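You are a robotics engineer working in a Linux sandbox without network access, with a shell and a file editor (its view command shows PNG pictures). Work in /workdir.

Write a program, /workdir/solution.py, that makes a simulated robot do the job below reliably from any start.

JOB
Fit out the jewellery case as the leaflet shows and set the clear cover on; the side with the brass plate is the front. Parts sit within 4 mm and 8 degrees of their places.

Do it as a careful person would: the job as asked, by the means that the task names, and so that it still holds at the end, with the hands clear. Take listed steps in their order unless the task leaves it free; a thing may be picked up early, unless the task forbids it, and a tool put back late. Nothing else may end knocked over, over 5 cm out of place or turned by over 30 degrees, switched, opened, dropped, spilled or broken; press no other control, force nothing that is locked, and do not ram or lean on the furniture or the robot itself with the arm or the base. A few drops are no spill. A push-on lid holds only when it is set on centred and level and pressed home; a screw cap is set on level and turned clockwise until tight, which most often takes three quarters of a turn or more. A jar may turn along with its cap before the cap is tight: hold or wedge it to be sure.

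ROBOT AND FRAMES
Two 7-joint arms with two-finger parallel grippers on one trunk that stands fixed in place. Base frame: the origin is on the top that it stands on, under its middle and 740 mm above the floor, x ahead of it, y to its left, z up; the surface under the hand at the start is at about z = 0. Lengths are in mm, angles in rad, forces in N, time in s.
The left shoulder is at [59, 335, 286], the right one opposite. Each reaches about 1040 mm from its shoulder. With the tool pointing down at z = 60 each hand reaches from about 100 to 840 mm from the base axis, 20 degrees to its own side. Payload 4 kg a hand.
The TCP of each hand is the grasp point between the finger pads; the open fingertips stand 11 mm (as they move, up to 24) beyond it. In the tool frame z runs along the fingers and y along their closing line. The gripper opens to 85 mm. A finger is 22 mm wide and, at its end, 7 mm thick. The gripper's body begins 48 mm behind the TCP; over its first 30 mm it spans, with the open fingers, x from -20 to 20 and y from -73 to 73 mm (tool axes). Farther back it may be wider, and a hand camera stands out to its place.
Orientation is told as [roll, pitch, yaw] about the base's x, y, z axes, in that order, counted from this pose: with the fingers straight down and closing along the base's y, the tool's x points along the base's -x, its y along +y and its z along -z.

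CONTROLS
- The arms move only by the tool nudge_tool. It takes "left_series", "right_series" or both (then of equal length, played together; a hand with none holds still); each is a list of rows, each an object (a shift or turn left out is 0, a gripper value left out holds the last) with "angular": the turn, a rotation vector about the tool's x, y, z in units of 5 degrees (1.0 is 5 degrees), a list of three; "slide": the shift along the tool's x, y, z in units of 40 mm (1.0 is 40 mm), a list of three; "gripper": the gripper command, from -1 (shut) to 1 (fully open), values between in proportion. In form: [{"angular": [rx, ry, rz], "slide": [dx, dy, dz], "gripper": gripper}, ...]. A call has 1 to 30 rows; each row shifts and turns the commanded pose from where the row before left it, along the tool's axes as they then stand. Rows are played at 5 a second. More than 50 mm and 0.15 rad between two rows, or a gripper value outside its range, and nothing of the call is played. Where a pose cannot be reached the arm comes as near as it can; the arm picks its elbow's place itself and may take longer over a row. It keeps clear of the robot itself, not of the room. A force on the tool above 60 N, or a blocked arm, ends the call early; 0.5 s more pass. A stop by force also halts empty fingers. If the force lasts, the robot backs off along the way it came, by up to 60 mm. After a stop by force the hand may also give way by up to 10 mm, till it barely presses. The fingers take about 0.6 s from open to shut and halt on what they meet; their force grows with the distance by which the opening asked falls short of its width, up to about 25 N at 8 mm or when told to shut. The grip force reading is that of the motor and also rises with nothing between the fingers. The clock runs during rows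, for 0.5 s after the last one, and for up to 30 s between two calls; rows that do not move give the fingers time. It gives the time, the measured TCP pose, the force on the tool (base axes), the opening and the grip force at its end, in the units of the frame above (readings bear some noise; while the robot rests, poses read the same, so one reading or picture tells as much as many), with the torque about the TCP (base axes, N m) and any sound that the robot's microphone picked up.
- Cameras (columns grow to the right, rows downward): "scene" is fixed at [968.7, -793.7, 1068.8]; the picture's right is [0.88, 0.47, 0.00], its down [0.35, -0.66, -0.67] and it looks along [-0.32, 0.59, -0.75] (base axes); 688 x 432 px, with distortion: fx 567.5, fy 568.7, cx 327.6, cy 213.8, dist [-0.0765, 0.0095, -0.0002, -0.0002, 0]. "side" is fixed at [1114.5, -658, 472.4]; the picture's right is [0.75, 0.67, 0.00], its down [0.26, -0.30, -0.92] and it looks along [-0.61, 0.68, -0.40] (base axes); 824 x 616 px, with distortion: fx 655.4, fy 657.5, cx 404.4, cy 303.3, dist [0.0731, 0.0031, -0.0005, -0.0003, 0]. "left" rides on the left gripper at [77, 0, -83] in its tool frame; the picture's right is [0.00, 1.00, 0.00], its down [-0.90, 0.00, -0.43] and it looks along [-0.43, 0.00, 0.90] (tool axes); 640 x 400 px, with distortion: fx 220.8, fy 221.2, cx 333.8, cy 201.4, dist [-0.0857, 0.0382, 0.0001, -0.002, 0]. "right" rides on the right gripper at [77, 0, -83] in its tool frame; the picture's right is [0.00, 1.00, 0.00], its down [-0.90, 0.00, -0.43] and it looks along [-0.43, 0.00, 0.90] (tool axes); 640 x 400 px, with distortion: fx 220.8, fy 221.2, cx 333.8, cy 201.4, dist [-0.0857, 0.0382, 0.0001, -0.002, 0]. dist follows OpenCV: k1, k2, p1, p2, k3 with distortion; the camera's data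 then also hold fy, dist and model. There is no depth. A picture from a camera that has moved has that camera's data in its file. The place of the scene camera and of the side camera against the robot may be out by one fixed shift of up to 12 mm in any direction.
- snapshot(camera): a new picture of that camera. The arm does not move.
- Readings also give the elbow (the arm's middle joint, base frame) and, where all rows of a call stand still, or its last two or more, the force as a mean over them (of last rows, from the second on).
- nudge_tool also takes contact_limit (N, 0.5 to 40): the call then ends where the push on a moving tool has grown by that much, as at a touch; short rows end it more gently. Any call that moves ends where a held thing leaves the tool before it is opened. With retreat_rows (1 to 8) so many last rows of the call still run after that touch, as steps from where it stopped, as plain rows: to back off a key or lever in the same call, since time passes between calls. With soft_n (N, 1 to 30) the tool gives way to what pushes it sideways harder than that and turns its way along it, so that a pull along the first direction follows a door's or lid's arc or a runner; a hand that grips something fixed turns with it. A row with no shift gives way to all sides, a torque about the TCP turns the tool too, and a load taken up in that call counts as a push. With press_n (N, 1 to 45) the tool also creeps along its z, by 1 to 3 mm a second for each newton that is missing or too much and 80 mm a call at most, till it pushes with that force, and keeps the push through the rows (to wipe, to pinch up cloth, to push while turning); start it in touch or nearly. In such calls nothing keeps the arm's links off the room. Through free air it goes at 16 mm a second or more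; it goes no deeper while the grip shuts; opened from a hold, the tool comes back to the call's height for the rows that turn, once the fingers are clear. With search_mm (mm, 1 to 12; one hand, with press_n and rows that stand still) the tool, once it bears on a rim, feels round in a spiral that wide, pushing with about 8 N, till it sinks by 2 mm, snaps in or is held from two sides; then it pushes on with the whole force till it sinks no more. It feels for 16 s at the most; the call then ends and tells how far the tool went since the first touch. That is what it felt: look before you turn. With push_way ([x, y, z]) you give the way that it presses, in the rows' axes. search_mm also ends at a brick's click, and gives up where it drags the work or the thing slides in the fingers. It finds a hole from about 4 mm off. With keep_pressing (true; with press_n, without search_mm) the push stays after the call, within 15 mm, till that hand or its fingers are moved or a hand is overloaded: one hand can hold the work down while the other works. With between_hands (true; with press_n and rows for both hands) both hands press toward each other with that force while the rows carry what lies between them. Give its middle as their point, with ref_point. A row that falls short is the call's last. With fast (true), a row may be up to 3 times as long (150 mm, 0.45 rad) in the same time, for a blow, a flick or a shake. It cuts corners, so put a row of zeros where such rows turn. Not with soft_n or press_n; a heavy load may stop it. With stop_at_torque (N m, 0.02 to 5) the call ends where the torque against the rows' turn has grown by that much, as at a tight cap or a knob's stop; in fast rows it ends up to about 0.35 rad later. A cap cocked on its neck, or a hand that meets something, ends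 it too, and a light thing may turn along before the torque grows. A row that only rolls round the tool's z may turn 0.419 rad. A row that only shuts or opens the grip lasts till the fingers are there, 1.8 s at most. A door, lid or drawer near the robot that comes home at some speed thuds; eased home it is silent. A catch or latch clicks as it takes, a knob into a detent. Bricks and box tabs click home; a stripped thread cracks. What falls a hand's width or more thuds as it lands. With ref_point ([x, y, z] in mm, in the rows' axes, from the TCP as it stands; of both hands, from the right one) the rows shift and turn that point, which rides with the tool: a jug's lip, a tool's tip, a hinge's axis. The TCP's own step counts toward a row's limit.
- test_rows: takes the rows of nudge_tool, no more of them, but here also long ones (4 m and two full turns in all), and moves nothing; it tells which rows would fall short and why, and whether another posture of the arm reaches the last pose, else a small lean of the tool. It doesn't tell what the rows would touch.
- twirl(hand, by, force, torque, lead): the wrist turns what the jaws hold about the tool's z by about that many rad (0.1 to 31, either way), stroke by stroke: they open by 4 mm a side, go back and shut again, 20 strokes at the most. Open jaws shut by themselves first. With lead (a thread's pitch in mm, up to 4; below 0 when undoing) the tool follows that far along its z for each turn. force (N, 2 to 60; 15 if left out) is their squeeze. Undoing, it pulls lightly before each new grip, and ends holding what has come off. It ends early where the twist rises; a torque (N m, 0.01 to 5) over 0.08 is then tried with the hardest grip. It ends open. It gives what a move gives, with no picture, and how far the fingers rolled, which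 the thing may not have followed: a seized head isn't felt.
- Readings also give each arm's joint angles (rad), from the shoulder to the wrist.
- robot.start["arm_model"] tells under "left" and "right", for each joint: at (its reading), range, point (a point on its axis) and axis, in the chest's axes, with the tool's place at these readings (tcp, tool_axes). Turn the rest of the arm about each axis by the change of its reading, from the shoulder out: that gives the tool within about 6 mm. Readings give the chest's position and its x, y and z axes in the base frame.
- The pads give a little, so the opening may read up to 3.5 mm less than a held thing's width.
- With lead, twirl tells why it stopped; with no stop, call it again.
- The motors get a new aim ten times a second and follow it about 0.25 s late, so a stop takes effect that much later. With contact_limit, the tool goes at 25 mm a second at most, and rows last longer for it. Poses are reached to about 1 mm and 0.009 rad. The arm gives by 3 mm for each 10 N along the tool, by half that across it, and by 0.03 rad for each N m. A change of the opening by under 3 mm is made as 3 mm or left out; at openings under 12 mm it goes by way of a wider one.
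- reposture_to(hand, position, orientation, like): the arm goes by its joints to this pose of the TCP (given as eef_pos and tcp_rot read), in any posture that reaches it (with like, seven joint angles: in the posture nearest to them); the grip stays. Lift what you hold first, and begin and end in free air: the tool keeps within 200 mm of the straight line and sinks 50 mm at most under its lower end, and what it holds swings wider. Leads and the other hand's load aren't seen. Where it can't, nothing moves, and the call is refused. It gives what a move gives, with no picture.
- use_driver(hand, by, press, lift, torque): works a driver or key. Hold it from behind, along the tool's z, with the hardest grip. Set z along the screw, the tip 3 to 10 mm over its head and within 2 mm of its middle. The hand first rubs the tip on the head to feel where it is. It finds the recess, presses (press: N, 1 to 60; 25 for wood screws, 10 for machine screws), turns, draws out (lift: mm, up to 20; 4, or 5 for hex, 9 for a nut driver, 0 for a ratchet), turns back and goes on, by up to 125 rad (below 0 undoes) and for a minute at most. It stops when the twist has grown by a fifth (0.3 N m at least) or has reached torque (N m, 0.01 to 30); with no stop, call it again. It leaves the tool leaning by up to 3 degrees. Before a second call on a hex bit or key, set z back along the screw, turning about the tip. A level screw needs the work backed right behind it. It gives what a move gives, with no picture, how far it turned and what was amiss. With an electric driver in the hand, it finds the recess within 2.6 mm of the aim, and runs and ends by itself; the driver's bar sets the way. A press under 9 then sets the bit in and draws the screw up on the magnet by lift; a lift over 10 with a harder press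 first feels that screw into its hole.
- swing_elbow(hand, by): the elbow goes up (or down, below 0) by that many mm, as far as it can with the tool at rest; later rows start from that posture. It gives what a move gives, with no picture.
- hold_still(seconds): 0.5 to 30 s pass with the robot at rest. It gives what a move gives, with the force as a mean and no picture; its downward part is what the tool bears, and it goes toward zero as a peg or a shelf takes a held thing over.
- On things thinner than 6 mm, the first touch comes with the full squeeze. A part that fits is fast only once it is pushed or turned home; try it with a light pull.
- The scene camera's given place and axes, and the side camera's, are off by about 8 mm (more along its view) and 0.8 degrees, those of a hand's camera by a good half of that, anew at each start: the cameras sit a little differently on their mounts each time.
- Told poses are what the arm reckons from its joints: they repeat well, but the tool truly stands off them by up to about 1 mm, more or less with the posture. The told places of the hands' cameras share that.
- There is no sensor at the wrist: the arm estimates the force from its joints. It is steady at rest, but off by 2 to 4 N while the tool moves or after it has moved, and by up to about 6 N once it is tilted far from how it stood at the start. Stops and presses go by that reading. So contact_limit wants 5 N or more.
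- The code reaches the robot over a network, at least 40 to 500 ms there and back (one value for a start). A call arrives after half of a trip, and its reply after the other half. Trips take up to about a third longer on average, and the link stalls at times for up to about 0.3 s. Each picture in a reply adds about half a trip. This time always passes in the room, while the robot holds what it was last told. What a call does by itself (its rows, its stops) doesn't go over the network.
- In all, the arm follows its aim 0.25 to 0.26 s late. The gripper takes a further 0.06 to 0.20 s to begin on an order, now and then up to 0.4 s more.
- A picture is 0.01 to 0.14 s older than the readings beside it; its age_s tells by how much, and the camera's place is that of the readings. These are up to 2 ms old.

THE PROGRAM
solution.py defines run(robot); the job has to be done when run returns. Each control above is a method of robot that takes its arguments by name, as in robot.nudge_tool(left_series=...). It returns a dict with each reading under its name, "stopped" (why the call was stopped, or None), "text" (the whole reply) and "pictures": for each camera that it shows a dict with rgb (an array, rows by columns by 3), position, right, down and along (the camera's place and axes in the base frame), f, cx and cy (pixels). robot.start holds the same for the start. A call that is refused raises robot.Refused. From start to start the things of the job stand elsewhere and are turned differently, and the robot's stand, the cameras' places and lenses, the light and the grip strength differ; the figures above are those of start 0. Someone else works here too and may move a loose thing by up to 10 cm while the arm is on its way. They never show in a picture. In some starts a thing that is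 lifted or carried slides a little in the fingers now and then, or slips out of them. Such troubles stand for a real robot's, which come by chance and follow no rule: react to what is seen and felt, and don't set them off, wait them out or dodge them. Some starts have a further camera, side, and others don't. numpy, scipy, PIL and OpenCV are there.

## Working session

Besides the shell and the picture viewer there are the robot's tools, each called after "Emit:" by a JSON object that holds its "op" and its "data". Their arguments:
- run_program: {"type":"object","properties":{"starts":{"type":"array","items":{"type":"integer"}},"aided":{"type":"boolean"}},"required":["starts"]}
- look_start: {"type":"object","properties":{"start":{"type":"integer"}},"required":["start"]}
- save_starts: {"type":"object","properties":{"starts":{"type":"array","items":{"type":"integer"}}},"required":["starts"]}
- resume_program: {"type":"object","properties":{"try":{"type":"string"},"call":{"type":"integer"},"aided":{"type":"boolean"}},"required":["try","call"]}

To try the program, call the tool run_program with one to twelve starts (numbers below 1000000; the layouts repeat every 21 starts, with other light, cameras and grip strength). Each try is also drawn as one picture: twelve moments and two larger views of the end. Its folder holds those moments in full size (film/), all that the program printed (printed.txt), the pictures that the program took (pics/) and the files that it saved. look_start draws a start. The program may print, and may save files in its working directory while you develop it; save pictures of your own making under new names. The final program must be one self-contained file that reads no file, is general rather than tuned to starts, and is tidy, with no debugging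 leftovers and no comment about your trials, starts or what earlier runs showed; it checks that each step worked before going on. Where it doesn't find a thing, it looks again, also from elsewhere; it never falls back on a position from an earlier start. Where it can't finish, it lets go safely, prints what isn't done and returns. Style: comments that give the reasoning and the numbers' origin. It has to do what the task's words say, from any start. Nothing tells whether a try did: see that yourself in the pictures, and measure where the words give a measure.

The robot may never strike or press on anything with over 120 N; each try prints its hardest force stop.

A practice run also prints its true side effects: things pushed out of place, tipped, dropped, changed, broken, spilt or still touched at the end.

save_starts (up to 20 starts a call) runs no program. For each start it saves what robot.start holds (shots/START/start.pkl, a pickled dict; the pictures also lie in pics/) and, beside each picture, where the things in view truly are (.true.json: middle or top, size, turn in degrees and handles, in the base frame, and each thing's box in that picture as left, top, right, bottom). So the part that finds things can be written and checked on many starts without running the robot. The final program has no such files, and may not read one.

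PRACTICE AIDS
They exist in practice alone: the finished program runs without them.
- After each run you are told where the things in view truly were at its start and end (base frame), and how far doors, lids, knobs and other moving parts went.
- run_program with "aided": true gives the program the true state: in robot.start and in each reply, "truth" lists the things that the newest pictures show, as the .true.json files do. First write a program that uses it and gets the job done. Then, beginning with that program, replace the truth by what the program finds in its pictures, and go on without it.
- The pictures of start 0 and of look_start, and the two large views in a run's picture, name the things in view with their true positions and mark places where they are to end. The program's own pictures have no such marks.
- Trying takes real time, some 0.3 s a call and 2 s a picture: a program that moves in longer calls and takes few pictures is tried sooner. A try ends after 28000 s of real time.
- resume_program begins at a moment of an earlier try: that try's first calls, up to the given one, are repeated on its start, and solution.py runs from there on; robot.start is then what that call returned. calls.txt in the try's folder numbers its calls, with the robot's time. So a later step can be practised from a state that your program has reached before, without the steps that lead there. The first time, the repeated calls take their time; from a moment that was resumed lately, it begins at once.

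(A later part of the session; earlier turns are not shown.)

```bash
cd /workdir; ls; wc -l dev/p[0-9]_*.py; cat dev/p1_base.py dev/p2_parts.py
```

```text
dev
dev_v1
dev_v2
dev_v3
dev_v4
dev_v5
dev_v6
pics
runs
shots
solution.py
start0
v
  224 dev/p1_base.py
   41 dev/p2_parts.py
  227 dev/p3_see.py
  290 dev/p4_find.py
  185 dev/p5_arm.py
  119 dev/p6_grips.py
  693 dev/p7_job.py
 1779 total
"""Fits out the jewellery case as its leaflet shows and sets the clear cover on.

Everything is measured with the hands' cameras, by fitting the outlines of known shapes to the
pictures. Lengths are in mm and angles in rad; a pose is a 4 x 4 matrix in the base frame.
"""
import collections
import functools
import itertools
import math

import cv2
import numpy as np
from scipy.spatial import ConvexHull
from scipy.spatial.transform import Rotation

DEG = math.pi / 180
DOWN = np.diag([-1.0, 1.0, -1.0])  # the tool's axes at roll = pitch = yaw = 0
CAMERA = np.array([77.0, 0.0, -83.0])  # where a hand's camera sits, in the tool's frame
inv = np.linalg.inv
norm = np.linalg.norm


# ------------------------------------------------------------------------------------ poses

def pose(place=(0, 0, 0), axes=np.eye(3)):
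    T = np.eye(4)
    T[:3, :3], T[:3, 3] = axes, place
    return T


def shift(x=0.0, y=0.0, z=0.0):
    return pose((x, y, z))


def turn(x=0.0, y=0.0, z=0.0):
    """The turn by a rotation vector, as a pose."""
    return pose(axes=Rotation.from_rotvec((x, y, z)).as_matrix())


def apply(T, points):
    return np.asarray(points, float) @ T[:3, :3].T + T[:3, 3]


def rotvec(T):
    return Rotation.from_matrix(T[:3, :3]).as_rotvec()


def heading(v):
    return math.atan2(v[1], v[0])


def lean(T):
    """How far a pose's z is from upright."""
    return math.acos(np.clip(T[2, 2], -1, 1))


def pointing_down(place, yaw, tilt=0.0):
    """A tool pose; a tilt above 0 swings the fingers toward the side that the camera is on."""
    return shift(*place) @ turn(z=yaw) @ pose(axes=DOWN) @ turn(y=tilt)


def unit(v):
    return v / np.maximum(norm(v, axis=-1, keepdims=True), 1e-9)


def ramp(value, low, high):
    return np.clip((value - low) / (high - low), 0, 1)


# ----------------------------------------------------------------------------------- shapes

class Solid:
    """The convex hull of some points."""

    def __init__(self, points):
        self.points = np.array(points, float)
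        self.hull = ConvexHull(self.points)
        self.planes = np.unique(self.hull.equations.round(6), axis=0)

    def edges(self):
        """Yields the two ends of each edge and the normals of the faces that meet there."""
        normals = self.hull.equations[:, :3]
        for i, (corners, others) in enumerate(zip(self.hull.simplices, self.hull.neighbors)):
            for k, j in enumerate(others):
                if j > i and normals[i] @ normals[j] < 0.9999:
                    yield *self.points[np.delete(corners, k)], normals[i], normals[j]

    def wire(self):
        """Points along the edges, 5 mm apart at most."""
        return np.vstack([np.linspace(a, b, 2 + int(norm(b - a) / 5)) for a, b, _, _ in self.edges()])

    def distance(self, points):
        """Distance from the surface, below 0 inside; too small only off the corners."""
        return (points @ self.planes[:, :3].T + self.planes[:, 3]).max(axis=-1)

    def span(self, origin, rays):
        """Where origin + t * ray enters and leaves the solid; it misses where enters > leaves."""
        rate = rays @ self.planes[:, :3].T
        t = -(self.planes[:, :3] @ origin + self.planes[:, 3]) / np.where(rate == 0, 1e-12, rate)
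        return np.where(rate < 0, t, -np.inf).max(axis=1), np.where(rate >= 0, t, np.inf).min(axis=1)


def box(xs, ys, zs):
    return Solid(list(itertools.product(xs, ys, zs)))


def lathe(*rings):
    """A solid of revolution about z, from (radius, z) pairs."""
    angles = np.arange(20) * math.pi / 10
    return Solid([(r * math.cos(a), r * math.sin(a), z) for r, z in rings for a in angles])


def loaf(length, width, height, radius):
    """A block round its middle with flat ends across x and the two upper long edges rounded."""
    arc = [(width / 2 - radius * (1 - math.cos(a)), height / 2 - radius * (1 - math.sin(a)))
           for a in np.linspace(0, math.pi / 2, 7)]
    profile = arc + [(width / 2, -height / 2)]
    return Solid([(x, s * y, z) for x in (-length / 2, length / 2) for s in (-1, 1) for y, z in profile])


class Shape:
    """A rigid thing made of convex solids, with sample points along its edges."""

    def __init__(self, name, colour, solids, spacing=3.0):
        self.name, self.colour, self.solids = name, colour, solids
        self.corners = np.vstack([s.points for s in solids])
        self.low, self.high = self.corners.min(axis=0), self.corners.max(axis=0)
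        self.middle, self.radius = (self.low + self.high) / 2, norm(self.high - self.low) / 2
        samples = []
        for solid in solids:
            for a, b, one, other in solid.edges():
                count = max(1, round(norm(b - a) / spacing))
                samples += [(a + (b - a) * (k + 0.5) / count, unit(b - a), one, other) for k in range(count)]
        points, _, one, other = samples = np.array(samples).transpose(1, 0, 2)
        # Of the four quarters round a real edge one is filled (a ridge) or three are (a nook).
        filled = sum(self.distance(points + 0.2 * (i * one + j * other)) < 0
                     for i in (-1, 1) for j in (-1, 1))
        self.sharp = (one * other).sum(axis=1) < 0.7
        real = np.where(self.sharp, filled % 2 == 1, self.distance(points + 0.1 * (one + other)) > 0)
        self.points, self.along, self.one, self.other = samples[:, real]
        self.sharp = self.sharp[real]

    def distance(self, points):
        return np.min([s.distance(points) for s in self.solids], axis=0)

    def skin(self):
        """Points spread evenly over the surface, and the normals there, as long as each one's share of it."""
        corners = np.vstack([s.points[s.hull.simplices] for s in self.solids])
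        normals = np.vstack([s.hull.equations[:, :3] for s in self.solids])
        areas = norm(np.cross(corners[:, 1] - corners[:, 0], corners[:, 2] - corners[:, 0]), axis=1) / 2
        which = np.searchsorted(np.cumsum(areas), np.linspace(0, areas.sum(), 300, endpoint=False))
        points = np.einsum("ij,ijk->ik", np.random.default_rng(0).dirichlet((1, 1, 1), 300), corners[which])
        outer = self.distance(points + 0.1 * normals[which]) > 0
        return points[outer], normals[which][outer] / outer.sum()

    def blocks(self, origin, points, reach=1.0):
        """Which sight lines from origin meet the shape before reach times the way to the points."""
        met = np.zeros(len(points), bool)
        for solid in self.solids:
            enters, leaves = solid.span(origin, points - origin)
            met |= (enters < leaves - 1e-4) & (enters < reach) & (leaves > 0)
        return met

    def outline(self, origin, pixel):
        """The edge samples seen from origin, given the angle that a pixel takes up.

        Gives their indices, the way across each edge (outward on the contour), and which lie on
        the contour. Inner edges within 3.5 pixels of the contour would be taken for it.
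        """
        rays = self.points - origin
        facing = (rays * self.one).sum(axis=1) < 0, (rays * self.other).sum(axis=1) < 0
        index = np.flatnonzero(np.where(self.sharp, facing[0] | facing[1], facing[0] != facing[1]))
        points, rays = self.points[index], rays[index]
        across = unit(np.cross(rays, self.along[index]))
        across *= np.where((across * (self.one + self.other)[index]).sum(axis=1) < 0, -1, 1)[:, None]
        step = across * pixel * norm(rays, axis=1, keepdims=True)
        contour = ~self.blocks(origin, points + 0.3 * step, np.inf)
        inner = self.blocks(origin, points + 3.5 * step, np.inf) & self.blocks(origin, points - 3.5 * step, np.inf)
        keep = ~self.blocks(origin, points, 0.995) & (contour | inner & self.sharp[index])
        return index[keep], across[keep], contour[keep]


class Thing:
    """A shape at a pose."""

    def __init__(self, shape, T):
        self.shape, self.T = shape, T

    @property
    def middle(self):
        return apply(self.T, self.shape.middle)

    def distance(self, points):
        return self.shape.distance(apply(inv(self.T), points))

    def near_sight(self, origin, target, radius):
        """Whether it comes within radius of the straight line from origin to target."""
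        way = target - origin
        along = np.clip((self.middle - origin) @ way / max(way @ way, 1e-9), 0, 1)
        return norm(origin + along * way - self.middle) < radius + self.shape.radius


def tip_reach(gap):
    """How far the fingertips stand beyond the TCP: they swing on 57 mm links, 11 mm when open."""
    return math.sqrt(57 ** 2 - (gap / 2 - 5.5) ** 2) - 32.4


def gripper(gap):
    """The gripper at an opening, in the tool frame, traced from the hand cameras' pictures."""
    tip, face = tip_reach(gap), gap / 2
    solids = [box((-38, 38), (-45, 45), (-170, -66)), box((-20, 20), (-45, 45), (-70, -48))]
    for side in (-1, 1):
        def slices(*rows):
            return Solid([(x, side * y, z) for half, ys, z in rows for x in (-half, half) for y in ys])
        solids += [slices((11, (face, face + 7.5), tip), (11, (face, face + 7.5), tip - 38)),
                   slices((7, (face, face + 7.5), tip - 8), (7, (face, face + 15), tip - 38)),
                   slices((14, (face + 1, face + 15), tip - 37), (14, (face + 1, face + 33), tip - 47),
                          (14, (face + 1, face + 33), tip - 57)),
                   slices((20, (face + 1, face + 15), tip - 40), (20, (face + 1, face + 33), tip - 52),
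                          (20, (6, 70), -80))]
    return solids


# The sizes of the kit were measured by fitting these shapes to close pictures from many sides.
# The case's frame lies under its middle, with x along its length and the brass plate toward -y.
BOARD, PLINTH, RIM, FLOOR = 6.0, 10.0, 38.0, 12.3
CASE = Shape("case", "dark", [
    box((-117, 117), (-82, 82), (0, PLINTH)), box((-100, 100), (-65, 65), (PLINTH, FLOOR)),
    *(box((-106.2, 106.2), (s * 65, s * 71.2), (PLINTH, RIM)) for s in (-1, 1)),
    *(box((s * 100, s * 106.2), (-65, 65), (PLINTH, RIM)) for s in (-1, 1))], spacing=4)
LONG = Shape("long divider", "wood", [box((-102.5, 102.5), (-2, 2), (-12, 0)), *(
    box(xs, (-2, 2), (0, 12)) for xs in ((-102.5, -53.5), (-48.5, -2.5), (2.5, 48.5), (53.5, 102.5)))], spacing=2)
SHORT = Shape("short divider", "wood", [box((-67.5, 67.5), (-2, 2), (0.5, 12)), *(
    box(xs, (-2, 2), (-12, 0.5)) for xs in ((-67.5, -2.5), (2.5, 67.5)))], spacing=2)
ROLL = Shape("ring roll", "teal", [loaf(44.2, 30, 36.8, 13.5)], spacing=2)
PILLOW = Shape("watch pillow", "pink", [loaf(44.2, 59.8, 36.8, 14)], spacing=2)
CONE = Shape("ring cone", "white", [box((-22.3, 22.3), (-30, 30), (0, 6)),
                                    lathe((11.8, 6), (7.9, 41), (4.1, 46.5))], spacing=2)
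KNOB = Shape("knob", "red", [lathe((7, 62.4), (11, 66.4), (11, 78), (7, 82))], spacing=2)
COVER = Shape("cover", "glass", [box((-111.7, 111.7), (-77, 77), (0, 55)), *KNOB.solids], spacing=3)
BASKET = Shape("basket", "dark", [Solid([(x * (141 + z / 17), y * (106 + z / 17), z)
                                         for x in (-1, 1) for y in (-1, 1) for z in (0, 85)])], spacing=8)
PLATE = Shape("board", "board", [box((-150, 150), (-125, 125), (0, BOARD))], spacing=5)
POSTS = [*((-105, y, 9, 12) for y in (-75, 75)), *((x, y, 12, 9) for x in (5, 85) for y in (-85, -35, 15))]
RACK = Shape("rack", "board", PLATE.solids + [box((x - dx, x + dx), (y - dy, y + dy), (BOARD, 15))
                                              for x, y, dx, dy in POSTS], spacing=50)
DIVIDERS = LONG, SHORT

# The leaflet's steps in their order: each part with its seat in the case's frame. Dividers at
# x = 0 and +-51 and at y = 0 leave cells of 47 x 63 mm inside the lining.
STEPS = [(LONG, shift(0, 0, FLOOR + 12)),
         *((SHORT, shift(x, 0, FLOOR + 12) @ turn(z=math.pi / 2)) for x in (0, -51, 51)),
         *((ROLL, shift(x, y, FLOOR + 18.4)) for x in (-25.5, 76.5) for y in (-49.5, -18)),
         (CONE, shift(-76.5, -33.5, FLOOR)),
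         *((PILLOW, shift(x, 33.5, FLOOR + 18.4)) for x in (-76.5, 25.5)),
         (COVER, shift(0, 0, FLOOR))]


@functools.lru_cache(None)
def case_with(dividers):
    """The case and its first so many dividers as one shape: their bright edges are the clearest."""
    solids = [Solid(apply(seat, solid.points)) for shape, seat in STEPS[:dividers] for solid in shape.solids]
    return Shape("case", "dark", CASE.solids + solids, spacing=4)
```

```bash
cd /workdir; cat dev/p6_grips.py; cat dev/t67.py
```

```text
# -------------------------------------------------------------------------------------- grips

class Grip:
    """A way to hold a shape: the tool's pose in the shape's frame, and the width between the pads."""

    def __init__(self, closing, approach, tips, width, cost=0.0, seats=False, give=4.0, short=0.0):
        self.T = pose(tips - tip_reach(width) * approach, np.stack([np.cross(closing, approach), closing, approach], 1))
        self.width, self.cost = width, cost
        self.seats = seats  # whether the part can be put in the case like this
        self.give = give    # how much less than the width the opening may read
        self.short = short  # how far over its seat the part is when the fingertips meet the rim

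    def holds(self, gap):
        return max(1.5, self.width - self.give) < gap < self.width + 4


@functools.lru_cache(None)
def grips(shape):
    x, y, z = axes = np.eye(3)
    if shape in (LONG, SHORT):
        # From above, between two crossings, with one end about under the camera; the posts that hold a
        # short one in the rack leave only its top half free there.
        ahead, tips = (25.5, -8) if shape is LONG else (-20, -1)
        by_top = [Grip(s * y, -z, (-s * ahead, 0, tips), 4, seats=True) for s in (-1, 1)]
        return by_top + [Grip(s * y, -end * x, end * (shape.high[0] - 18) * x, 4) for s in (-1, 1) for end in (-1, 1)]
    if shape in (CONE, COVER):
        # By the shaft or the knob; from the side, as a tipped cone needs it, the tips go past the axis.
        middle, width, most = (22 * z, 19, 90) if shape is CONE else (62 * z, 22, 60)
        frames = [(turn(z=k * math.pi / 4) @ turn(x=tilt * DEG), k, tilt) for k in range(8) for tilt in range(-most, most + 1, 10)]
        return [Grip(T[:3, 0], -T[:3, 2], middle - 4 * abs(T[2, 1]) * T[:3, 2], width, k % 2, abs(tilt) <= 20)
                for T, k, tilt in frames]
    found = []
    for k, sign, angle, depth in itertools.product(range(3), (-1, 1), np.arange(36) * 10 * DEG, (4, 11.5, 22)):
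        approach = turn(*angle * axes[k])[:3, :3] @ axes[k - 1]
        surface = -shape.solids[0].span(np.zeros(3), -approach[None])[1] * approach
        tips = surface + depth * approach
        # A cell has no room for the fingers, so a part that is held deep slides down its last 11 mm alone.
        short = max(0, RIM - FLOOR - shape.high[2] - tips[2] + 11 * abs(approach[1]))
        seats = k == 0 and depth > 4 and approach[2] < -0.93 and short < 13
        # A roll may then bounce off its wall; a pillow fills its cell, and turns easily in a shallow grip.
        cost = k + {4: 20, 11.5: 4 * (shape is PILLOW), 22: 4 * (shape is ROLL)}[depth]
        found.append(Grip(sign * axes[k], approach, tips, 2 * shape.high[k], cost, seats, 14 if shape is PILLOW else 4, short))
    return found


def scoops(thing):
    """Grips across a fallen divider, all along it but off its middle, so that the other hand has room.

    The fingertips reach the middle of its lower edge, or only its upper half if it stands steeply.
    Leaning by 12 degrees, the hand has one finger on a board and the other on the table.
    """
    shape, x, found = thing.shape, np.array([1.0, 0, 0]), []
    places = np.linspace(13, shape.high[0] - 5, round(shape.high[0] / 10))
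    for tilt in (0, -12, 12):
        down = apply(turn(x=tilt * DEG), unit(-thing.T[2, :3] * (0, 1, 1)))
        across, edge = np.cross(x, down), shape.high[2] * abs(down[2])
        width = 2 * abs(across) @ shape.high  # the squeeze may turn it to any narrower one
        for cost, depth in enumerate([edge + 1.5, edge, edge / 2, 0][:4 if edge > 7 else 2]):
            found += [Grip(sign * across, down, place * x + depth * down, width, 2 * cost + abs(place) / 25, give=width)
                      for place in (*places, *-places) for sign in (-1, 1)]
    return found


def uprighted(T):
    """A divider's pose, rolled about its length till its faces are plumb."""
    return T @ turn(x=-math.atan2(T[2, 1], T[2, 2]))


def flat_on_pads(held):
    """The pose in the tool's frame that a squeeze turns a divider to, when it comes to bear on its faces."""
    axis = np.cross(held[:3, 1] * np.sign(held[1, 1]), (0, 1, 0))
    return pose(held[:3, 3] * (1, 0, 1), (turn(*unit(axis) * math.asin(norm(axis))) @ held)[:3, :3])


@functools.lru_cache(None)
def hand_shape(gap, whole=False):
    """The gripper in the tool's frame; the whole hand takes in its camera and the wrist."""
    rest = [box((38, 98), (-25, 25), (-125, -68)), box((-45, 45), (-45, 45), (-350, -170))]
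    return Shape("hand", "dark", gripper(gap) + rest * whole, spacing=50)


@functools.lru_cache(None)
def hand_points(gap):
    return np.vstack([solid.wire for solid in hand_shape(gap, True).solids])


def way_in(T):
    """The way that the open fingers come down round a part: as plumb as their planes allow."""
    return unit(np.array([0, 0, -1]) + T[2, 1] * T[:3, 1])


def hands_apart(A, gap, B, other_gap):
    """The room between two hands at those tool poses and openings."""
    return hand_shape(other_gap, True).distance(apply(inv(B) @ A, hand_points(gap)[::2])).min()


def arms_apart(one, A, other, B):
    """Whether two arms at tool poses (arrays of them) keep clear: their links are up to 100 mm thick."""
    return norm(one.bones(A)[..., None, :] - other.bones(B)[..., None, :, :], axis=-1).min(axis=(-2, -1)) > 150


@functools.lru_cache(None)
def slants():
    """Tool poses at the origin, slanted so that a second hand has room beside them."""
    return np.array([pointing_down((0, 0, 0), yaw * DEG) @ turn(*tilt * DEG * axis) for yaw in range(0, 360, 15)
                     for axis in np.eye(3)[:2] for tilt in (-60, -45, -30, 30, 45, 60)])


def strain(arm, T):
    """How awkward tool poses (an array of them) are for an arm; infinite where they are out of reach."""
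    wrist, tilt = arm.wrist(T), np.arccos(np.clip(-T[..., 2, 2], -1, 1))
    stretch = np.maximum(norm(wrist, axis=-1), norm(wrist + (0, 0, 50), axis=-1))  # with room to lift
    slope, way, bend, roll = arm.posture(T)
    # A flatter upper arm grazes the leaflet; the other bounds leave leeway for the way there.
    possible = ((stretch < arm.REACH) & (norm(wrist, axis=-1) > 300) & (slope > 0.26) & (abs(way) < 1.75)
                & (bend > 0.5) & (bend < 1.9) & (abs(roll) < 2.2) & (tilt < 66 * DEG))
    return np.where(possible, tilt / (8 * DEG) + (roll / (90 * DEG)) ** 2 + 3 * ramp(slope, 0.6, 0.26), np.inf)
from t65 import *
import dv
class Done(Exception): pass
def fmt(a): return F(a) if isinstance(a,np.ndarray) and a.shape==(4,4) else ('[%s]'%' '.join(map(fmt,a)) if isinstance(a,(list,tuple)) else str(np.round(a,1)) if not isinstance(a,str) else a)
dv.note=lambda *a: print('   ',*map(fmt,a))
def stop(self,arm,T): print('    travel',arm.side,F(T));raise Done
Job.travel=stop
def mk(r,call,view,name,T):
    V,_,_=loadrun(r);S=surveys(V);k=max(s for s in S if s<view and V[s+7].tool[2,3]>295);job=fakejob(r,call);job.boards=find_boards(V[k:k+8],job.bench)
    th=min((t for t in job.loose if t.shape.name==name),key=lambda t:norm(t.middle-apply(T,t.shape.middle)));th.T=T;print(r,call,name,F(T));return job,th
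def tryit(f,*a):
    t=time.time()
    try: print('    ->',f(*a))
    except Done: pass
    print('    %.1fs'%(time.time()-t))
if __name__=='__main__':
  for r,call,view,name,T in [('025_start72',128,30,'long divider',P(483.0,323.6,2.0,-90,0,2.1)),('025_start83',284,66,'short divider',P(499.6,138.9,8.0,120.7,.1,-.1)),
      ('025_start83',202,50,'short divider',P(508,83.4,50,180,0,2.9)),('025_start83',704,121,'short divider',P(556.7,173.6,5.5,107.2,.1,11.6)),('025_start64',129,30,'long divider',P(511.9,322,6.7,93,-1.9,23.7))]:
    job,th=mk(r,call,view,name,T);seat=STEPS[len(job.seated)][1]
    tryit(job.scoop,th,seat);tryit(job.drag,th)
  for r,call,view,T,spots in [('025_start63',615,138,P(542.6,-196.5,35.1,121.3,.4,-3.4),[[540,-332],[374,270],[558,-300],[388,236],[522,-300],[532,344]]),
      ('025_start63',670,151,P(584.3,-202.7,29.4,179.6,-67.1,-124.9),[[542,-316],[376,270],[522,-346],[528,-282],[558,-352],[388,236]]),
      ('025_start64',752,173,P(440.2,79.8,23.9,-178.9,66.3,177.2),[[478,466],[626,-146],[626,-110],[626,-74],[626,-38],[506,532],[492,432]])]:
    job,th=mk(r,call,view,'ring cone',T);seat=STEPS[8][1]
    tryit(lambda: job.plan(th,seat,spots)[0]);tryit(job.drag,th)
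```

```bash
cd /workdir; cat dev/p7_job.py
```

```text
# ------------------------------------------------------------------------------------ the job

HALF_TURN = turn(z=math.pi)  # every part looks the same after it

# A planned move of a part, either to a rest (a pose in the base frame) or to its seat (in the case's).
Move = collections.namedtuple("Move", "arm grip opening rest seat")

# A held part: its pose in the tool's frame, and where it can be put back.
Load = collections.namedtuple("Load", "shape grip held origin")


# Where to aim, off the measured place, try after try: the steps are about as long as a seat has play.
BIASES = (0, 0), (0, 1), (1, 0), (-1, 0), (0, -1), (1, 1), (-1, 1), (1, -1), (-1, -1)


def way_into_seat(shape, seat, near, bias, short):
    """The poses by which a part goes into its seat, in the case's frame.

    near is a divider's end (+-1) that is under the camera. The way ends 7 mm below where the part
    is expected to stop, which is short mm over its seat.
    """
    rim = RIM - FLOOR
    if shape in DIVIDERS:
        # Only 0.6 mm is free at each end. So one end dips in first, well short of its wall, and slides up
        # against it; then the other has all the room. The long one's ends, far from the hand, may miss
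        # their grooves by more than the 1 mm of play, so each is swayed as it comes to bear.
        corner = shift(near * shape.high[0], 0, -12)
        sway = (0, 1.7, 1.7, -1.7, -1.7, 1, 0) if shape is LONG else [0]
        steps = ((-1.6, 3, 12, [0]), (-1.6, -2, 7, sway), (-1.6, -5, 4, [0]), (1, -5, 4, sway), (1, -5, -2, sway),
                 (1, -6, -6, [0]), (0.3, -9, -9, [0]), (0, -rim - 7, -rim - 7, [0]))
        return [seat @ shift(near * x + 1.2 * bias[0], y, rim + low) @ corner
                @ turn(y=near * (high - low) / (2 * shape.high[0])) @ inv(corner) for x, low, high, ys in steps for y in ys]
    steps = (0, rim + 8), (0, short - 7)
    if shape is ROLL and seat[1, 3] < -33.5:
        # The first roll of a cell comes down clear of the wall and is pushed to it, to make room.
        steps, bias = ((3, rim + 8), (3, short + 4), (-2, short + 4), (-1.8, short - 7)), (bias[0], 0)
    aside = np.multiply(bias, 2.5 if shape is COVER else 1.2)
    return [shift(aside[0], aside[1] + y, z) @ seat for y, z in steps]


class Job:
    def __init__(self, robot):
        readings = dict(robot.start)
        self.left, self.right = self.arms = [Arm(robot, side, readings) for side in ("left", "right")]
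        self.case = None
        self.back = 230.0   # the x of the leaflet's foot
        self.baskets, self.boards = [], []
        self.loose = []     # the parts that are still to go in
        self.seated = []    # (shape, pose in the case's frame) of those that are in
        self.phantoms = []  # look-alikes that a close look has ruled out
        self.setbacks = 0   # troubles since the last part went in

    def things(self, *but):
        """All that is known to be on the bench."""
        inside = [Thing(shape, self.case.T @ T) for shape, T in self.seated]
        return [thing for thing in (self.case, *inside, *self.loose, *self.baskets) if thing and thing not in but]

    def partner(self, arm):
        return self.right if arm is self.left else self.left

    # ---- getting about

    def clear(self, T, gap, things, margin=2.5, floor=1.5):
        """Whether the hand can come down to the pose T at that opening, margin off things and floor over the bench."""
        points = apply(T, hand_points(round(gap)))
        x, _, z = points.T
        if (z < np.clip(1.9 * (self.back + 12 - x), floor, 280)).any():  # the leaflet rises at 62 degrees to 265 mm
            return False
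        if any(board.distance(points[z < 20]).min(initial=math.inf) < floor for board in self.boards):
            return False
        points = np.vstack([points[z < 100 - up] - up * way_in(T) for up in (0, 10, 25, 45)])
        for thing in things:
            near = points[norm(points - thing.middle, axis=1) < thing.shape.radius + margin]
            if len(near) and thing.distance(near).min() < margin:
                return False
        return True

    def park(self, arm):
        """Takes an arm up and out to its own side."""
        if norm(arm.tool[:3, 3] - arm.home[:3, 3]) > 10:
            arm.go(arm.at_height(arm.tool, 320), arm.home)

    def travel(self, arm, goal):
        """Goes up, over and down to goal, once the other arm is out of the way."""
        self.park(self.partner(arm))
        points, radius = hand_points(round(arm.gap)), 60
        points = points[points[:, 2] > -130]
        if arm.load:
            corners = apply(arm.load.held, arm.load.shape.corners)
            points, radius = np.vstack([points, corners]), max(radius, norm(corners[:, :2], axis=1).max() + 15)
        hang = max(-(points @ T[2, :3]).min() for T in (arm.tool, *arm.route(arm.tool, goal, 40, arm.roll)))
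        start, end = arm.tool[:3, 3] * (1, 1, 0), goal[:3, 3] * (1, 1, 0)
        way, top = unit(end - start), RIM
        for thing in self.things():
            outline = apply(thing.T, thing.shape.points)
            aside = outline * (1, 1, 0) - start
            aside -= np.outer(np.clip(aside @ way, 0, norm(end - start)), way)
            top = outline[norm(aside, axis=1) < radius, 2].max(initial=top)
        height = max(top + 18 + hang, arm.tool[2, 3], goal[2, 3])
        up = arm.at_height(arm.tool, height)
        out = shift(x=max(0, self.back + radius - up[0, 3]) if arm.load else 0) @ up  # to turn clear of the leaflet
        arm.go(up, out, arm.at_height(goal, height), goal)

    def can_join(self, arm, T, other):
        """Whether an arm can go between its parking place and the pose T while its partner stands at the pose other."""
        over = arm.at_height(T, 320)
        way = np.array(arm.route(arm.home, over, 40, 0) + arm.path(over, T, 40, 0))
        return (arm.leeway(way, 0) > 0 and arms_apart(arm, way, self.partner(arm), other).all()
                and self.clear(T, 85, self.things(), 15, 60) and all(hands_apart(there, 85, other, 24) > 25 for there in way[::-1]))

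    def join(self, arm, T):
        """Brings a parked arm, with open fingers, up to its partner."""
        arm.set_gap(85)
        arm.go(arm.at_height(T, 320), T)

    # ---- finding the case and the parts

    def survey(self):
        """Pictures of the whole bench, from higher than the leaflet; each further time from elsewhere."""
        views, aside = [], (0, 60, -60)[self.setbacks % 3]
        for arm, inner, outer in ((self.right, -40, -310), (self.left, 180, 450)):
            for x, y in ((430, inner), (590, inner), (590, outer), (430, outer)):
                self.travel(arm, arm.within_reach(pointing_down((x, y + aside, 310), math.pi)))
                arm.set_gap(85)
                views.append(arm.look())
        return views

    def circle_case(self, arm):
        """Pictures of the case from above, turned three ways, and from outside its long sides."""
        T = self.case.T
        out = heading(T[:3, 3] - arm.shoulder)
        places = [(twist * DEG, T[:2, 3], z, 0) for twist, z in ((70, 130), (180, 170), (290, 130))]
        for normal in (T[:2, 1], -T[:2, 1]):
            if normal[0] > -0.5:  # the side toward the robot is too close to the leaflet
                twist = np.clip((heading(normal) - out + math.pi) % (2 * math.pi), 70 * DEG, 290 * DEG)
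                places.append((twist, T[:2, 3] + (190 - 15 * self.setbacks) * normal, 130, CAMERA[0]))
        views = []
        for twist, place, z, back in sorted(places, key=lambda entry: entry[0]):
            self.travel(arm, arm.within_reach(pointing_down((*place, z), out + twist) @ shift(x=-back)))
            views.append(arm.look())
        return views

    def brass(self, views, side):
        """How much yellower and lighter the plinth's side is over the plate's 60 mm than beside it.

        It comes to under 0.15 at the back and over 0.45 at the front; None if no view shows it.
        """
        x, z = np.meshgrid(np.arange(-60, 61, 3), (3.5, 5, 6.5))
        face = apply(self.case.T, np.stack([x, 0 * x + 82.5 * side, z], axis=-1))
        results = []
        for view in views:
            way, pixels = apply(inv(self.case.T), view.pose[:3, 3]) - (0, 82 * side, 5), view.project(face)
            if 8 * view.focal[0] * side * way[1] / (way @ way) > 2 and view.free(pixels).mean() > 0.9:
                logs = np.log(view.read(view.rgb, pixels) + 6)
                gold = 2 * logs[..., 1] - logs[..., 2]
                results.append(np.median(gold[abs(x) < 26]) - np.median(gold[abs(x) > 34]))
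        return np.median(results) if results else None

    def get_bearings(self):
        """Finds the case and its front, how the cameras sit on their mounts, and all the parts."""
        for arm in self.arms:
            arm.eye = Eye()
        views = self.survey()
        self.back = leaflet_edge(views)
        places = footprints(views, self.bench, 1, *STANDING[CASE])
        if not places:
            raise Trouble("the case is not to be seen")
        self.case = Thing(CASE, shift(*places[0][:2]) @ turn(z=places[0][2]))
        close = []
        for arm in (self.right, self.left):
            close += self.circle_case(arm)
            own = [view for view in views + close if view.eye is arm.eye]
            self.case.T, support = fit(CASE, own, self.case.T, (0.003, 0.003, 0.5, 50, 50, 0.7),
                                       (20, 14, 10, 6, 4, 2.5, 2, 1.5, 1.5), eye=arm.eye)
            note("calibrated", arm.side, support, arm.eye.fix, self.case.T, true(self.case))  # dev
            if support < 0.68:  # it comes to 0.8 or more if the case has stood still
                raise Trouble("the pictures of the case disagree")
            arm.eye.doubt = 1.5
        gold = [0.3 if value is None else value for value in (self.brass(close, side) for side in (-1, 1))]
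        note("gold", gold, "back", self.back)  # dev
        if abs(gold[0] - gold[1]) < 0.1:
            raise Trouble("the brass plate is not to be seen")
        if gold[1] > gold[0]:
            self.case.T = self.case.T @ HALF_TURN
        self.baskets = find_baskets(views, self.back, self.case.T[1, 3])
        note("baskets", [b.T for b in self.baskets])  # dev
        self.take_stock(views)

    @property
    def bench(self):
        return self.back, 800, -560, 700

    def take_stock(self, views):
        """Searches the bench for all parts that aren't in the case yet."""
        counts = collections.Counter(shape for shape, _ in STEPS[len(self.seated):])
        self.boards, self.loose = find_boards(views, self.bench), []
        note("boards", [b.T for b in self.boards])  # dev
        for shape in sorted(counts, key=lambda shape: shape is not COVER):  # its glints could pass for dividers
            self.loose += search(shape, views, self.bench, counts[shape], self.things() + self.phantoms)
        for thing in self.loose: note("found", thing.shape.name, thing.T, true(thing))  # dev

    def fit_case(self, views, T, reaches, others=()):
        """Fits the case, with what is in it, from the pose T on; gives its pose and least support."""
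        shape = case_with(min(len(self.seated), 4))
        others = [*others, *(Thing(other, T @ seat) for other, seat in self.seated[4:])]
        T, _ = fit(shape, views, laid_flat(CASE, T, 0), UPRIGHT, reaches, others=others)
        return T, least_support(shape, views, T, others)

    def track_case(self, views, others=()):
        """Measures the case anew, as it slides when pushed; False if it isn't about where it was."""
        # A narrow search can miss it, a wide one can stray to a board's edge.
        T, support = max((self.fit_case(views, self.case.T, (20, 14, 10, 6, 4, 2.5, 2, 1.5)[first:], others)
                          for first in (5, 3, 0)), key=lambda result: result[1])
        note("  case", support, inv(self.case.T) @ T, true(Thing(CASE, T)))  # dev
        if support <= 0.55: show(views, [(CASE, T)])  # dev
        if support > 0.55:  # it comes to over 0.65 in its place and under 0.5 beside it
            self.case.T = T
        return support > 0.55

    def find_case(self, views, others=()):
        """Finds the case anew, as someone may have moved it; its front is where it turned least."""
        guesses = [self.case.T]
        for x, y, yaw, _ in footprints(views, self.bench, 2, *STANDING[CASE]):
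            guesses += [shift(x, y) @ turn(z=yaw + k * math.pi / 2) for k in range(4)
                        if math.cos(yaw + k * math.pi / 2 - heading(self.case.T[:, 0])) > 0]
        fits = [self.fit_case(nearest_views(views, T[:3, 3], 2), T, (14, 10, 6, 4, 2.5, 2, 1.5), others) for T in guesses]
        T, support = max(fits, key=lambda result: result[1])
        note("  find case", [s for _, s in fits], inv(self.case.T) @ T, true(Thing(CASE, T)))  # dev
        if support < 0.4:
            raise Trouble("the case is not to be seen")
        self.case.T = T

    def close_views(self, arm, thing, T):
        """Pictures of a thing from either side and from over it, the hand turned as in the pose T."""
        top = apply(thing.T, thing.shape.corners)[:, 2].max()
        over = pointing_down((*T[:2, 3], top + 55), heading(T[:3, 1]) - math.pi / 2)
        goals = sorted((over @ shift(-45, y) for y in (-115, 115)), key=lambda T: norm((T - arm.tool)[:3, 3]))
        views = []
        for goal in (over, *goals) if norm(arm.tool[:2, 3] - T[:2, 3]) < 20 else (*goals, over):
            while not self.clear(arm.within_reach(goal), 85, self.things(), 12):
                goal = shift(4, 0, 10) @ goal
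            self.travel(arm, arm.within_reach(goal))
            arm.set_gap(85)
            views.append(arm.look())
        return views

    def facing(self, thing):
        """The nearer arm, and a pose over a thing with the fingers across its x and the camera outward."""
        arm = min(self.arms, key=lambda arm: norm(arm.shoulder - thing.middle))
        along = thing.T[:3, 0] * np.sign(thing.T[:2, 0] @ (arm.shoulder - thing.middle)[:2])
        return arm, pointing_down(thing.middle, heading(along))

    def inspect(self, thing, arm, T):
        """Measures a loose part from close by, the hand turned as in the pose T."""
        shape, views, others = thing.shape, self.close_views(arm, thing, T), self.things(thing)
        T, merit = refit(shape, views, thing.T, others, (12, 8, 6, 4, 2.5, 2, 1.5))
        note("inspect", shape.name, T, merit, "was", thing.T, true(Thing(shape, T)))  # dev
        if merit < SURE:
            upright = (fit_cover(views, apply(thing.T, KNOB.middle), others) if shape is COVER
                       else fit_upright(shape, views, *thing.middle[:2], heading(T[:, 0]), others))
            T, merit = fit_about(shape, views, *max((T, merit), upright, key=lambda result: result[1]), others)
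            note("  again", T, merit, true(Thing(shape, T)))  # dev
        show(views, [(shape, T)], others)  # dev
< truncated lines 266-424 >
... - place) < 18 for place in tried):
                continue
            if self.plan_hand_over(arm, shape, inv(grip.T), seat)[0] == math.inf:
                continue
            tried.append(grip.T[0, 3])
            self.travel(arm, T @ shift(z=-45))
            arm.set_gap(opening)
            arm.go(T @ shift(z=-14), step=8, contact_limit=10)
            # There are only 4 mm to catch it by, so the fingertips feel for the bench.
            arm.feel(T @ shift(z=3), step=1.5, contact_limit=6)
            short = -(inv(T) @ arm.tool)[2, 3]
            note("  scoop", arm.side, grip.T[0, 3], grip.width, opening, "short by", short, arm.read("ft_force"))  # dev
            if short < 1.5:
                self.squeeze(arm, shape, grip)
                self.loose.remove(thing)
                view = arm.look()
                show([view], [(shape, thing.T)], self.things())  # dev
                arm.load = Load(shape, grip, inv(view.tool) @ thing.T, thing.T)
                return arm
            arm.go(T @ shift(z=-45), step=15)
        return None

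    def hand_over(self, giver, seat, relay=True):
        """Has the other hand take a scooped divider by its faces; gives that hand's move."""
        shape, held, origin = giver.load.shape, giver.load.held, giver.load.origin
        for attempt in range(3):
            _, T, move = self.plan_hand_over(giver, shape, held, seat, relay)
            if not move:
                break
            taker = move.arm
            note("  hand over", giver.side, T, T @ held @ move.grip.T)  # dev
            self.travel(giver, T)
            self.join(taker, T @ held @ move.grip.T @ shift(z=-70))
            views, expected = [giver.look(), taker.look()], giver.tool @ held
            hand = Thing(hand_shape(round(giver.gap)), giver.tool)
            if giver.gap > 8:
                fits = [fit(shape, views, expected @ turn(x=roll * DEG), FREE, (10, 7, 4, 2.5, 2, 2), others=[hand])
                        for roll in (0, -20, 20, -45, 45)]
            else:  # held by its faces, it shows both cameras only its edge, which gives no depth
                part = giver.tool @ flat_on_pads(held)
                fits = [fit(shape, views[1:], part, (0.001, 0.001, 0.05, 0.02, 5, 0.02), (10, 7, 4, 2.5, 2), part[:3, :3], [hand])]
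            part, support = max(fits, key=lambda result: result[1])
            note("  passing", [s for _, s in fits], inv(expected) @ part, true(Thing(shape, part)))  # dev
            show(views, [(shape, part)], [hand])  # dev
            if support < FOUND:
                break
            held, there = inv(giver.tool) @ part, part @ move.grip.T
            giver.load = giver.load._replace(held=held)
            if norm(rotvec(inv(taker.tool) @ there)) < 15 * DEG:
                taker.set_gap(move.opening)
                taker.go(there @ shift(z=-30), there, step=5, contact_limit=10)
                self.squeeze(taker, shape, move.grip)
                taker.load = Load(shape, move.grip, inv(taker.tool) @ part, resting(
                    shape, np.eye(4), *origin[:2, 3], heading(origin[:, 0]), BOARD))
                giver.load = None
                giver.set_gap(giver.gap + 20)
                giver.go(giver.tool @ shift(z=-70), step=15)
                self.take(taker, shape, move.grip, part, taker.load.origin)
                return move
        raise Trouble(f"the {shape.name} could not be passed to the other hand")

    def drag(self, thing):
        """Presses on a part that leaves the fingers no room, and draws it by a free way to where they have some."""
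        shape, things = thing.shape, self.things(thing)
        skin, yaw = apply(thing.T, shape.skin[0]), heading(thing.T[:, 0])
        holds = [grip for grip in (scoops(thing) if shape in DIVIDERS else grips(shape))
                 if grip.cost < 6 and min(strain(arm, thing.T @ grip.T) for arm in self.arms) < 9]
        holds = holds[::len(holds) // 40 + 1]

        def overlap(way):
            return -min(0, *(other.distance(skin + way + (0, 0, 2)).min() for other in things + self.boards))

        def merit(way):
            room = next((spare for spare in (22, 14, 7) for grip in holds
                         if self.has_room(shift(*way) @ thing.T @ grip.T, grip.width, spare, things)), 0)
            return room - norm(way) / 10 if room else norm(way) / 100

        ways = [apply(turn(z=yaw + k * math.pi / 8), (length, 0, 0)) for length in (13, 22, 35, 55) for k in range(16)]
        ways = [way for way in ways if (skin + way)[:, 0].min() > min(self.back + 40, skin[:, 0].min() - 1)
                and all(overlap(share * way) < overlap(0 * way) + 0.5 for share in (0.25, 0.5, 0.75, 1))]
        for way in sorted(ways, key=merit, reverse=True)[self.setbacks // 3:]:
            # Ahead of its middle, so that it trails straight.
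            ahead = thing.middle + 0.4 * unit(way) * ((skin - thing.middle) @ unit(way)).max()
            near = skin[np.argsort(norm((skin - ahead)[:, :2], axis=1))[:20]]
            spot = (*near[:, :2].mean(axis=0), near[:, 2].max() + tip_reach(0))
            options = [(strain(arm, T), arm, T) for arm in self.arms for k in range(8)
                       for T in [pointing_down(spot, yaw + k * math.pi / 4)]
                       if all(self.clear(shift(*share * way) @ T, 0, things, 1, 0) for share in (0, 0.5, 1))]
            cost, arm, T = min(options, key=lambda option: option[0], default=(math.inf, None, None))
            note("  drag", shape.name, len(ways), way, merit(way), cost, T)  # dev
            if cost < math.inf:
                self.travel(arm, shift(z=30) @ T)
                arm.set_gap(1)
                arm.feel(shift(z=-8) @ T, step=3, contact_limit=6)
                arm.feel(shift(*way) @ arm.tool, step=3, press_n=7)
                return arm.go(shift(z=50) @ arm.tool, step=20)

    def let_go(self, arm):
        """Opens the fingers a little and draws them up off the part."""
        width, arm.load = arm.load.grip.width, None
        arm.set_gap(width + 10)
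        arm.go(arm.within_reach(shift(*-35 * way_in(arm.tool)) @ arm.tool), step=15)

    def set_down(self, arm, rest):
        """Puts the held part down at a pose in the base frame."""
        load = arm.load
        T = rest @ inv(load.held)
        self.travel(arm, shift(z=35) @ T)
        arm.feel(shift(z=-10) @ T, step=3, contact_limit=12)
        self.loose.append(Thing(load.shape, arm.tool @ load.held))
        self.let_go(arm)

    def line_up(self, arm, seat, rise):
        """Brings the held part over its seat, as seen by the camera that measured it; gives its pose in the hand."""
        shape, held = arm.load.shape, arm.load.held
        self.travel(arm, self.case.T @ shift(z=rise + 12) @ seat @ inv(held))
        for attempt in range(5):
            view = arm.look()
            part = Thing(shape, view.tool @ held)
            if not self.track_case([view], [part]):
                arm.go(arm.at_height(arm.tool, arm.tool[2, 3] + 110))
                self.find_case([arm.look()], [Thing(shape, arm.tool @ held)])
                self.travel(arm, self.case.T @ shift(z=rise + 12) @ seat @ inv(held))
                continue
            if shape in DIVIDERS:  # free of the rack and against the dark lining, its sides show best
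                part.T = max((part.T @ shift(y=y / 10) for y in range(-18, 19)), key=lambda T: crispness(shape, view, T))
                note("  refit", inv(arm.tool @ held) @ part.T, inv(arm.tool) @ part.T)  # dev
            show([view], [(shape, part.T), (CASE, self.case.T)], [part, *self.things(self.case)])  # dev
            goal = self.case.T @ shift(z=rise) @ seat
            note("  miss", inv(goal) @ part.T, true(part))  # dev
            if apart(shape, part.T, goal) < 3:
                return inv(arm.tool) @ part.T
            arm.go(goal @ inv(part.T) @ arm.tool)
        raise Trouble(f"the {shape.name} could not be brought over its place")

    def insert(self, arm, seat):
        """Puts the held part into its seat, a pose in the case's frame, and lets go.

        One that meets a rim is lifted and tried a little to the side. A divider turns in the fingers
        at that, so it is put back first, which squares it again.
        """
        shape, short = arm.load.shape, arm.load.grip.short
        top = max([RIM] + [apply(T, other.corners)[:, 2].max() for other, T in self.seated if shape is not ROLL])
        held = self.line_up(arm, seat, top + 8 - apply(seat, shape.corners)[:, 2].min())
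        over, home = arm.tool[2, 3], (self.case.T @ seat @ inv(held))[2, 3]
        for bias in [BIASES[self.setbacks]] if shape in DIVIDERS else BIASES:
            way = way_into_seat(shape, seat, np.sign(held[0, 0]), bias, short)
            arm.feel(*(self.case.T @ T @ inv(held) for T in way), step=2, contact_limit=12 if shape is LONG else 8)
            note("  inserted, short by", arm.tool[2, 3] - home - short, short, bias, arm.read("ft_force"), arm.gap)  # dev
            if shape is SHORT and 4 < arm.tool[2, 3] - home < 14:  # it bears on the other half of the joint, 12 mm up
                arm.play([{}] * 5, press_n=9, search_mm=2, push_way=(-arm.tool[2, :3]).tolist())
                arm.feel(shift(z=2) @ arm.tool, step=2)  # 9 N bend the arm by nearly 3 mm
                note("  searched, short by", arm.tool[2, 3] - home - short, short, arm.read("ft_force"))  # dev
            # This low, its cell guides a part the rest of the way; a divider with an end on the rim stays 8 mm up.
            if arm.tool[2, 3] - home < (4 if shape in DIVIDERS else max(9, short + 4)):
                return self.let_go(arm)
            arm.go(arm.at_height(arm.tool, max(home + RIM - FLOOR + 8, arm.tool[2, 3] + 3)), step=4)
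        show([arm.look()], [(shape, self.case.T @ seat), (CASE, self.case.T)], [])  # dev
        arm.go(arm.at_height(arm.tool, over + 12), step=8)
        raise Trouble(f"the {shape.name} did not go in")

    def check(self, arm, shape, seat, T):
        """Looks whether a part sits in its seat, the hand turned as in the pose T, and notes it."""
        thing = Thing(shape, self.case.T @ seat)
        views = self.close_views(arm, thing, T)
        good = self.track_case(views, [thing]) and sits(shape, views, self.case.T @ seat, self.things())
        show(views, [(shape, self.case.T @ seat), (CASE, self.case.T)], self.things(self.case))  # dev
        if good:
            self.seated.append((shape, seat))
            self.phantoms, self.setbacks = [], 0
        return good

    def take_off(self, cover):
        """Stands a cover that has come down askew on a board again, where its turn can be measured."""
        for spot in self.free_spots(cover):
            _, move = self.plan(cover, inv(self.case.T) @ shift(*spot, BOARD) @ turn(z=math.pi / 2))
            if move:
                self.pick(cover, move)
                move.arm.go(move.arm.at_height(move.arm.tool, 220), step=10)  # an edge may hang 45 mm low
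                return self.set_down(move.arm, self.case.T @ move.seat)
        raise Trouble("there is no room for the cover")

    def advance(self, shape, seat):
        """Makes one move toward getting a part of that shape into its seat."""
        plans = [(*self.plan(thing, seat), thing) for thing in self.loose if thing.shape is shape]
        if not plans:
            self.phantoms = []
            raise Trouble(f"no {shape.name} is to be seen")
        # One that has come to lie in the case is in the others' way.
        _, move, thing = min(plans, key=lambda plan: (self.case.distance(plan[2].middle * (1, 1, 0)) > 0, plan[0]))
        self.inspect(thing, *((move.arm, thing.T @ move.grip.T) if move else self.facing(thing)))
        if shape is COVER and askew(thing.T):
            return self.take_off(thing)
        _, move = self.plan(thing, seat)
        if not move and shape not in DIVIDERS:
            _, move = self.plan(thing, seat, self.free_spots(thing))
        if move:
            self.pick(thing, move)
        else:
            giver = self.scoop(thing, seat) if shape in DIVIDERS else None
            if not giver:
                self.drag(thing)
                raise Trouble(f"there was no room to grip the {shape.name}")
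            move = self.hand_over(giver, seat)
            if move.seat is None:
                move = self.hand_over(move.arm, seat, relay=False)
        if move.seat is None:
            self.set_down(move.arm, move.rest)
        else:
            self.insert(move.arm, move.seat)
            if not self.check(move.arm, shape, move.seat, move.arm.tool):
                raise Trouble(f"the {shape.name} does not sit in its place")

    def free_hands(self):
        """Puts back what a hand still holds."""
        for arm in sorted(self.arms, key=lambda arm: arm.load is not None):
            arm.unwind()
            if arm.asked == 0:
                arm.play([{}] * 4)  # fingers that lost a part take a moment to shut
                if arm.load and arm.load.grip.holds(arm.gap):
                    self.set_down(arm, arm.load.origin)
                else:
                    arm.load = None
                    arm.set_gap(min(arm.gap + 10, 85))

    def recover(self):
        """Frees the hands and finds everything anew; the part at hand may have dropped into its seat."""
        self.free_hands()
        views = self.survey()
        self.find_case(views)
        shape, seat = STEPS[len(self.seated)]
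        there = Thing(shape, self.case.T @ seat)
        near = nearest_views(views, there.middle, 2)
        if contrast(KNOB, near, there.T) > 0.08 if shape is COVER else topside(shape, near, there.T) > 0.2:
            arm, T = self.facing(there)
            self.check(arm, shape, seat, T)
        self.take_stock(views)

    def withdraw(self):
        """Leaves the hands empty and clear of the work."""
        for attempt in range(3):
            try:
                self.free_hands()
                for arm in self.arms:
                    self.park(arm)
                return
            except Trouble as trouble:
                print(trouble)


def run(robot):
    job = Job(robot)
    step = job.get_bearings
    if restore(job): step = None  # dev
    while len(job.seated) < len(STEPS) and job.setbacks < 8:
        try:
            if step:
                step()
            else:
                checkpoint(job)  # dev
                job.advance(*STEPS[len(job.seated)])
            step = None
        except Exception as trouble:  # pictures that show too little can also upset a computation
            note("TROUBLE", trouble, "" if isinstance(trouble, Trouble) else traceback.format_exc())  # dev
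            print(trouble)
            job.setbacks += 1
            step = step or job.recover
    job.withdraw()
    missing = [shape.name for shape, _ in STEPS[len(job.seated):]]
    print(f"Not in place: {', '.join(missing)}." if missing else "The case is fitted out and covered.")
```

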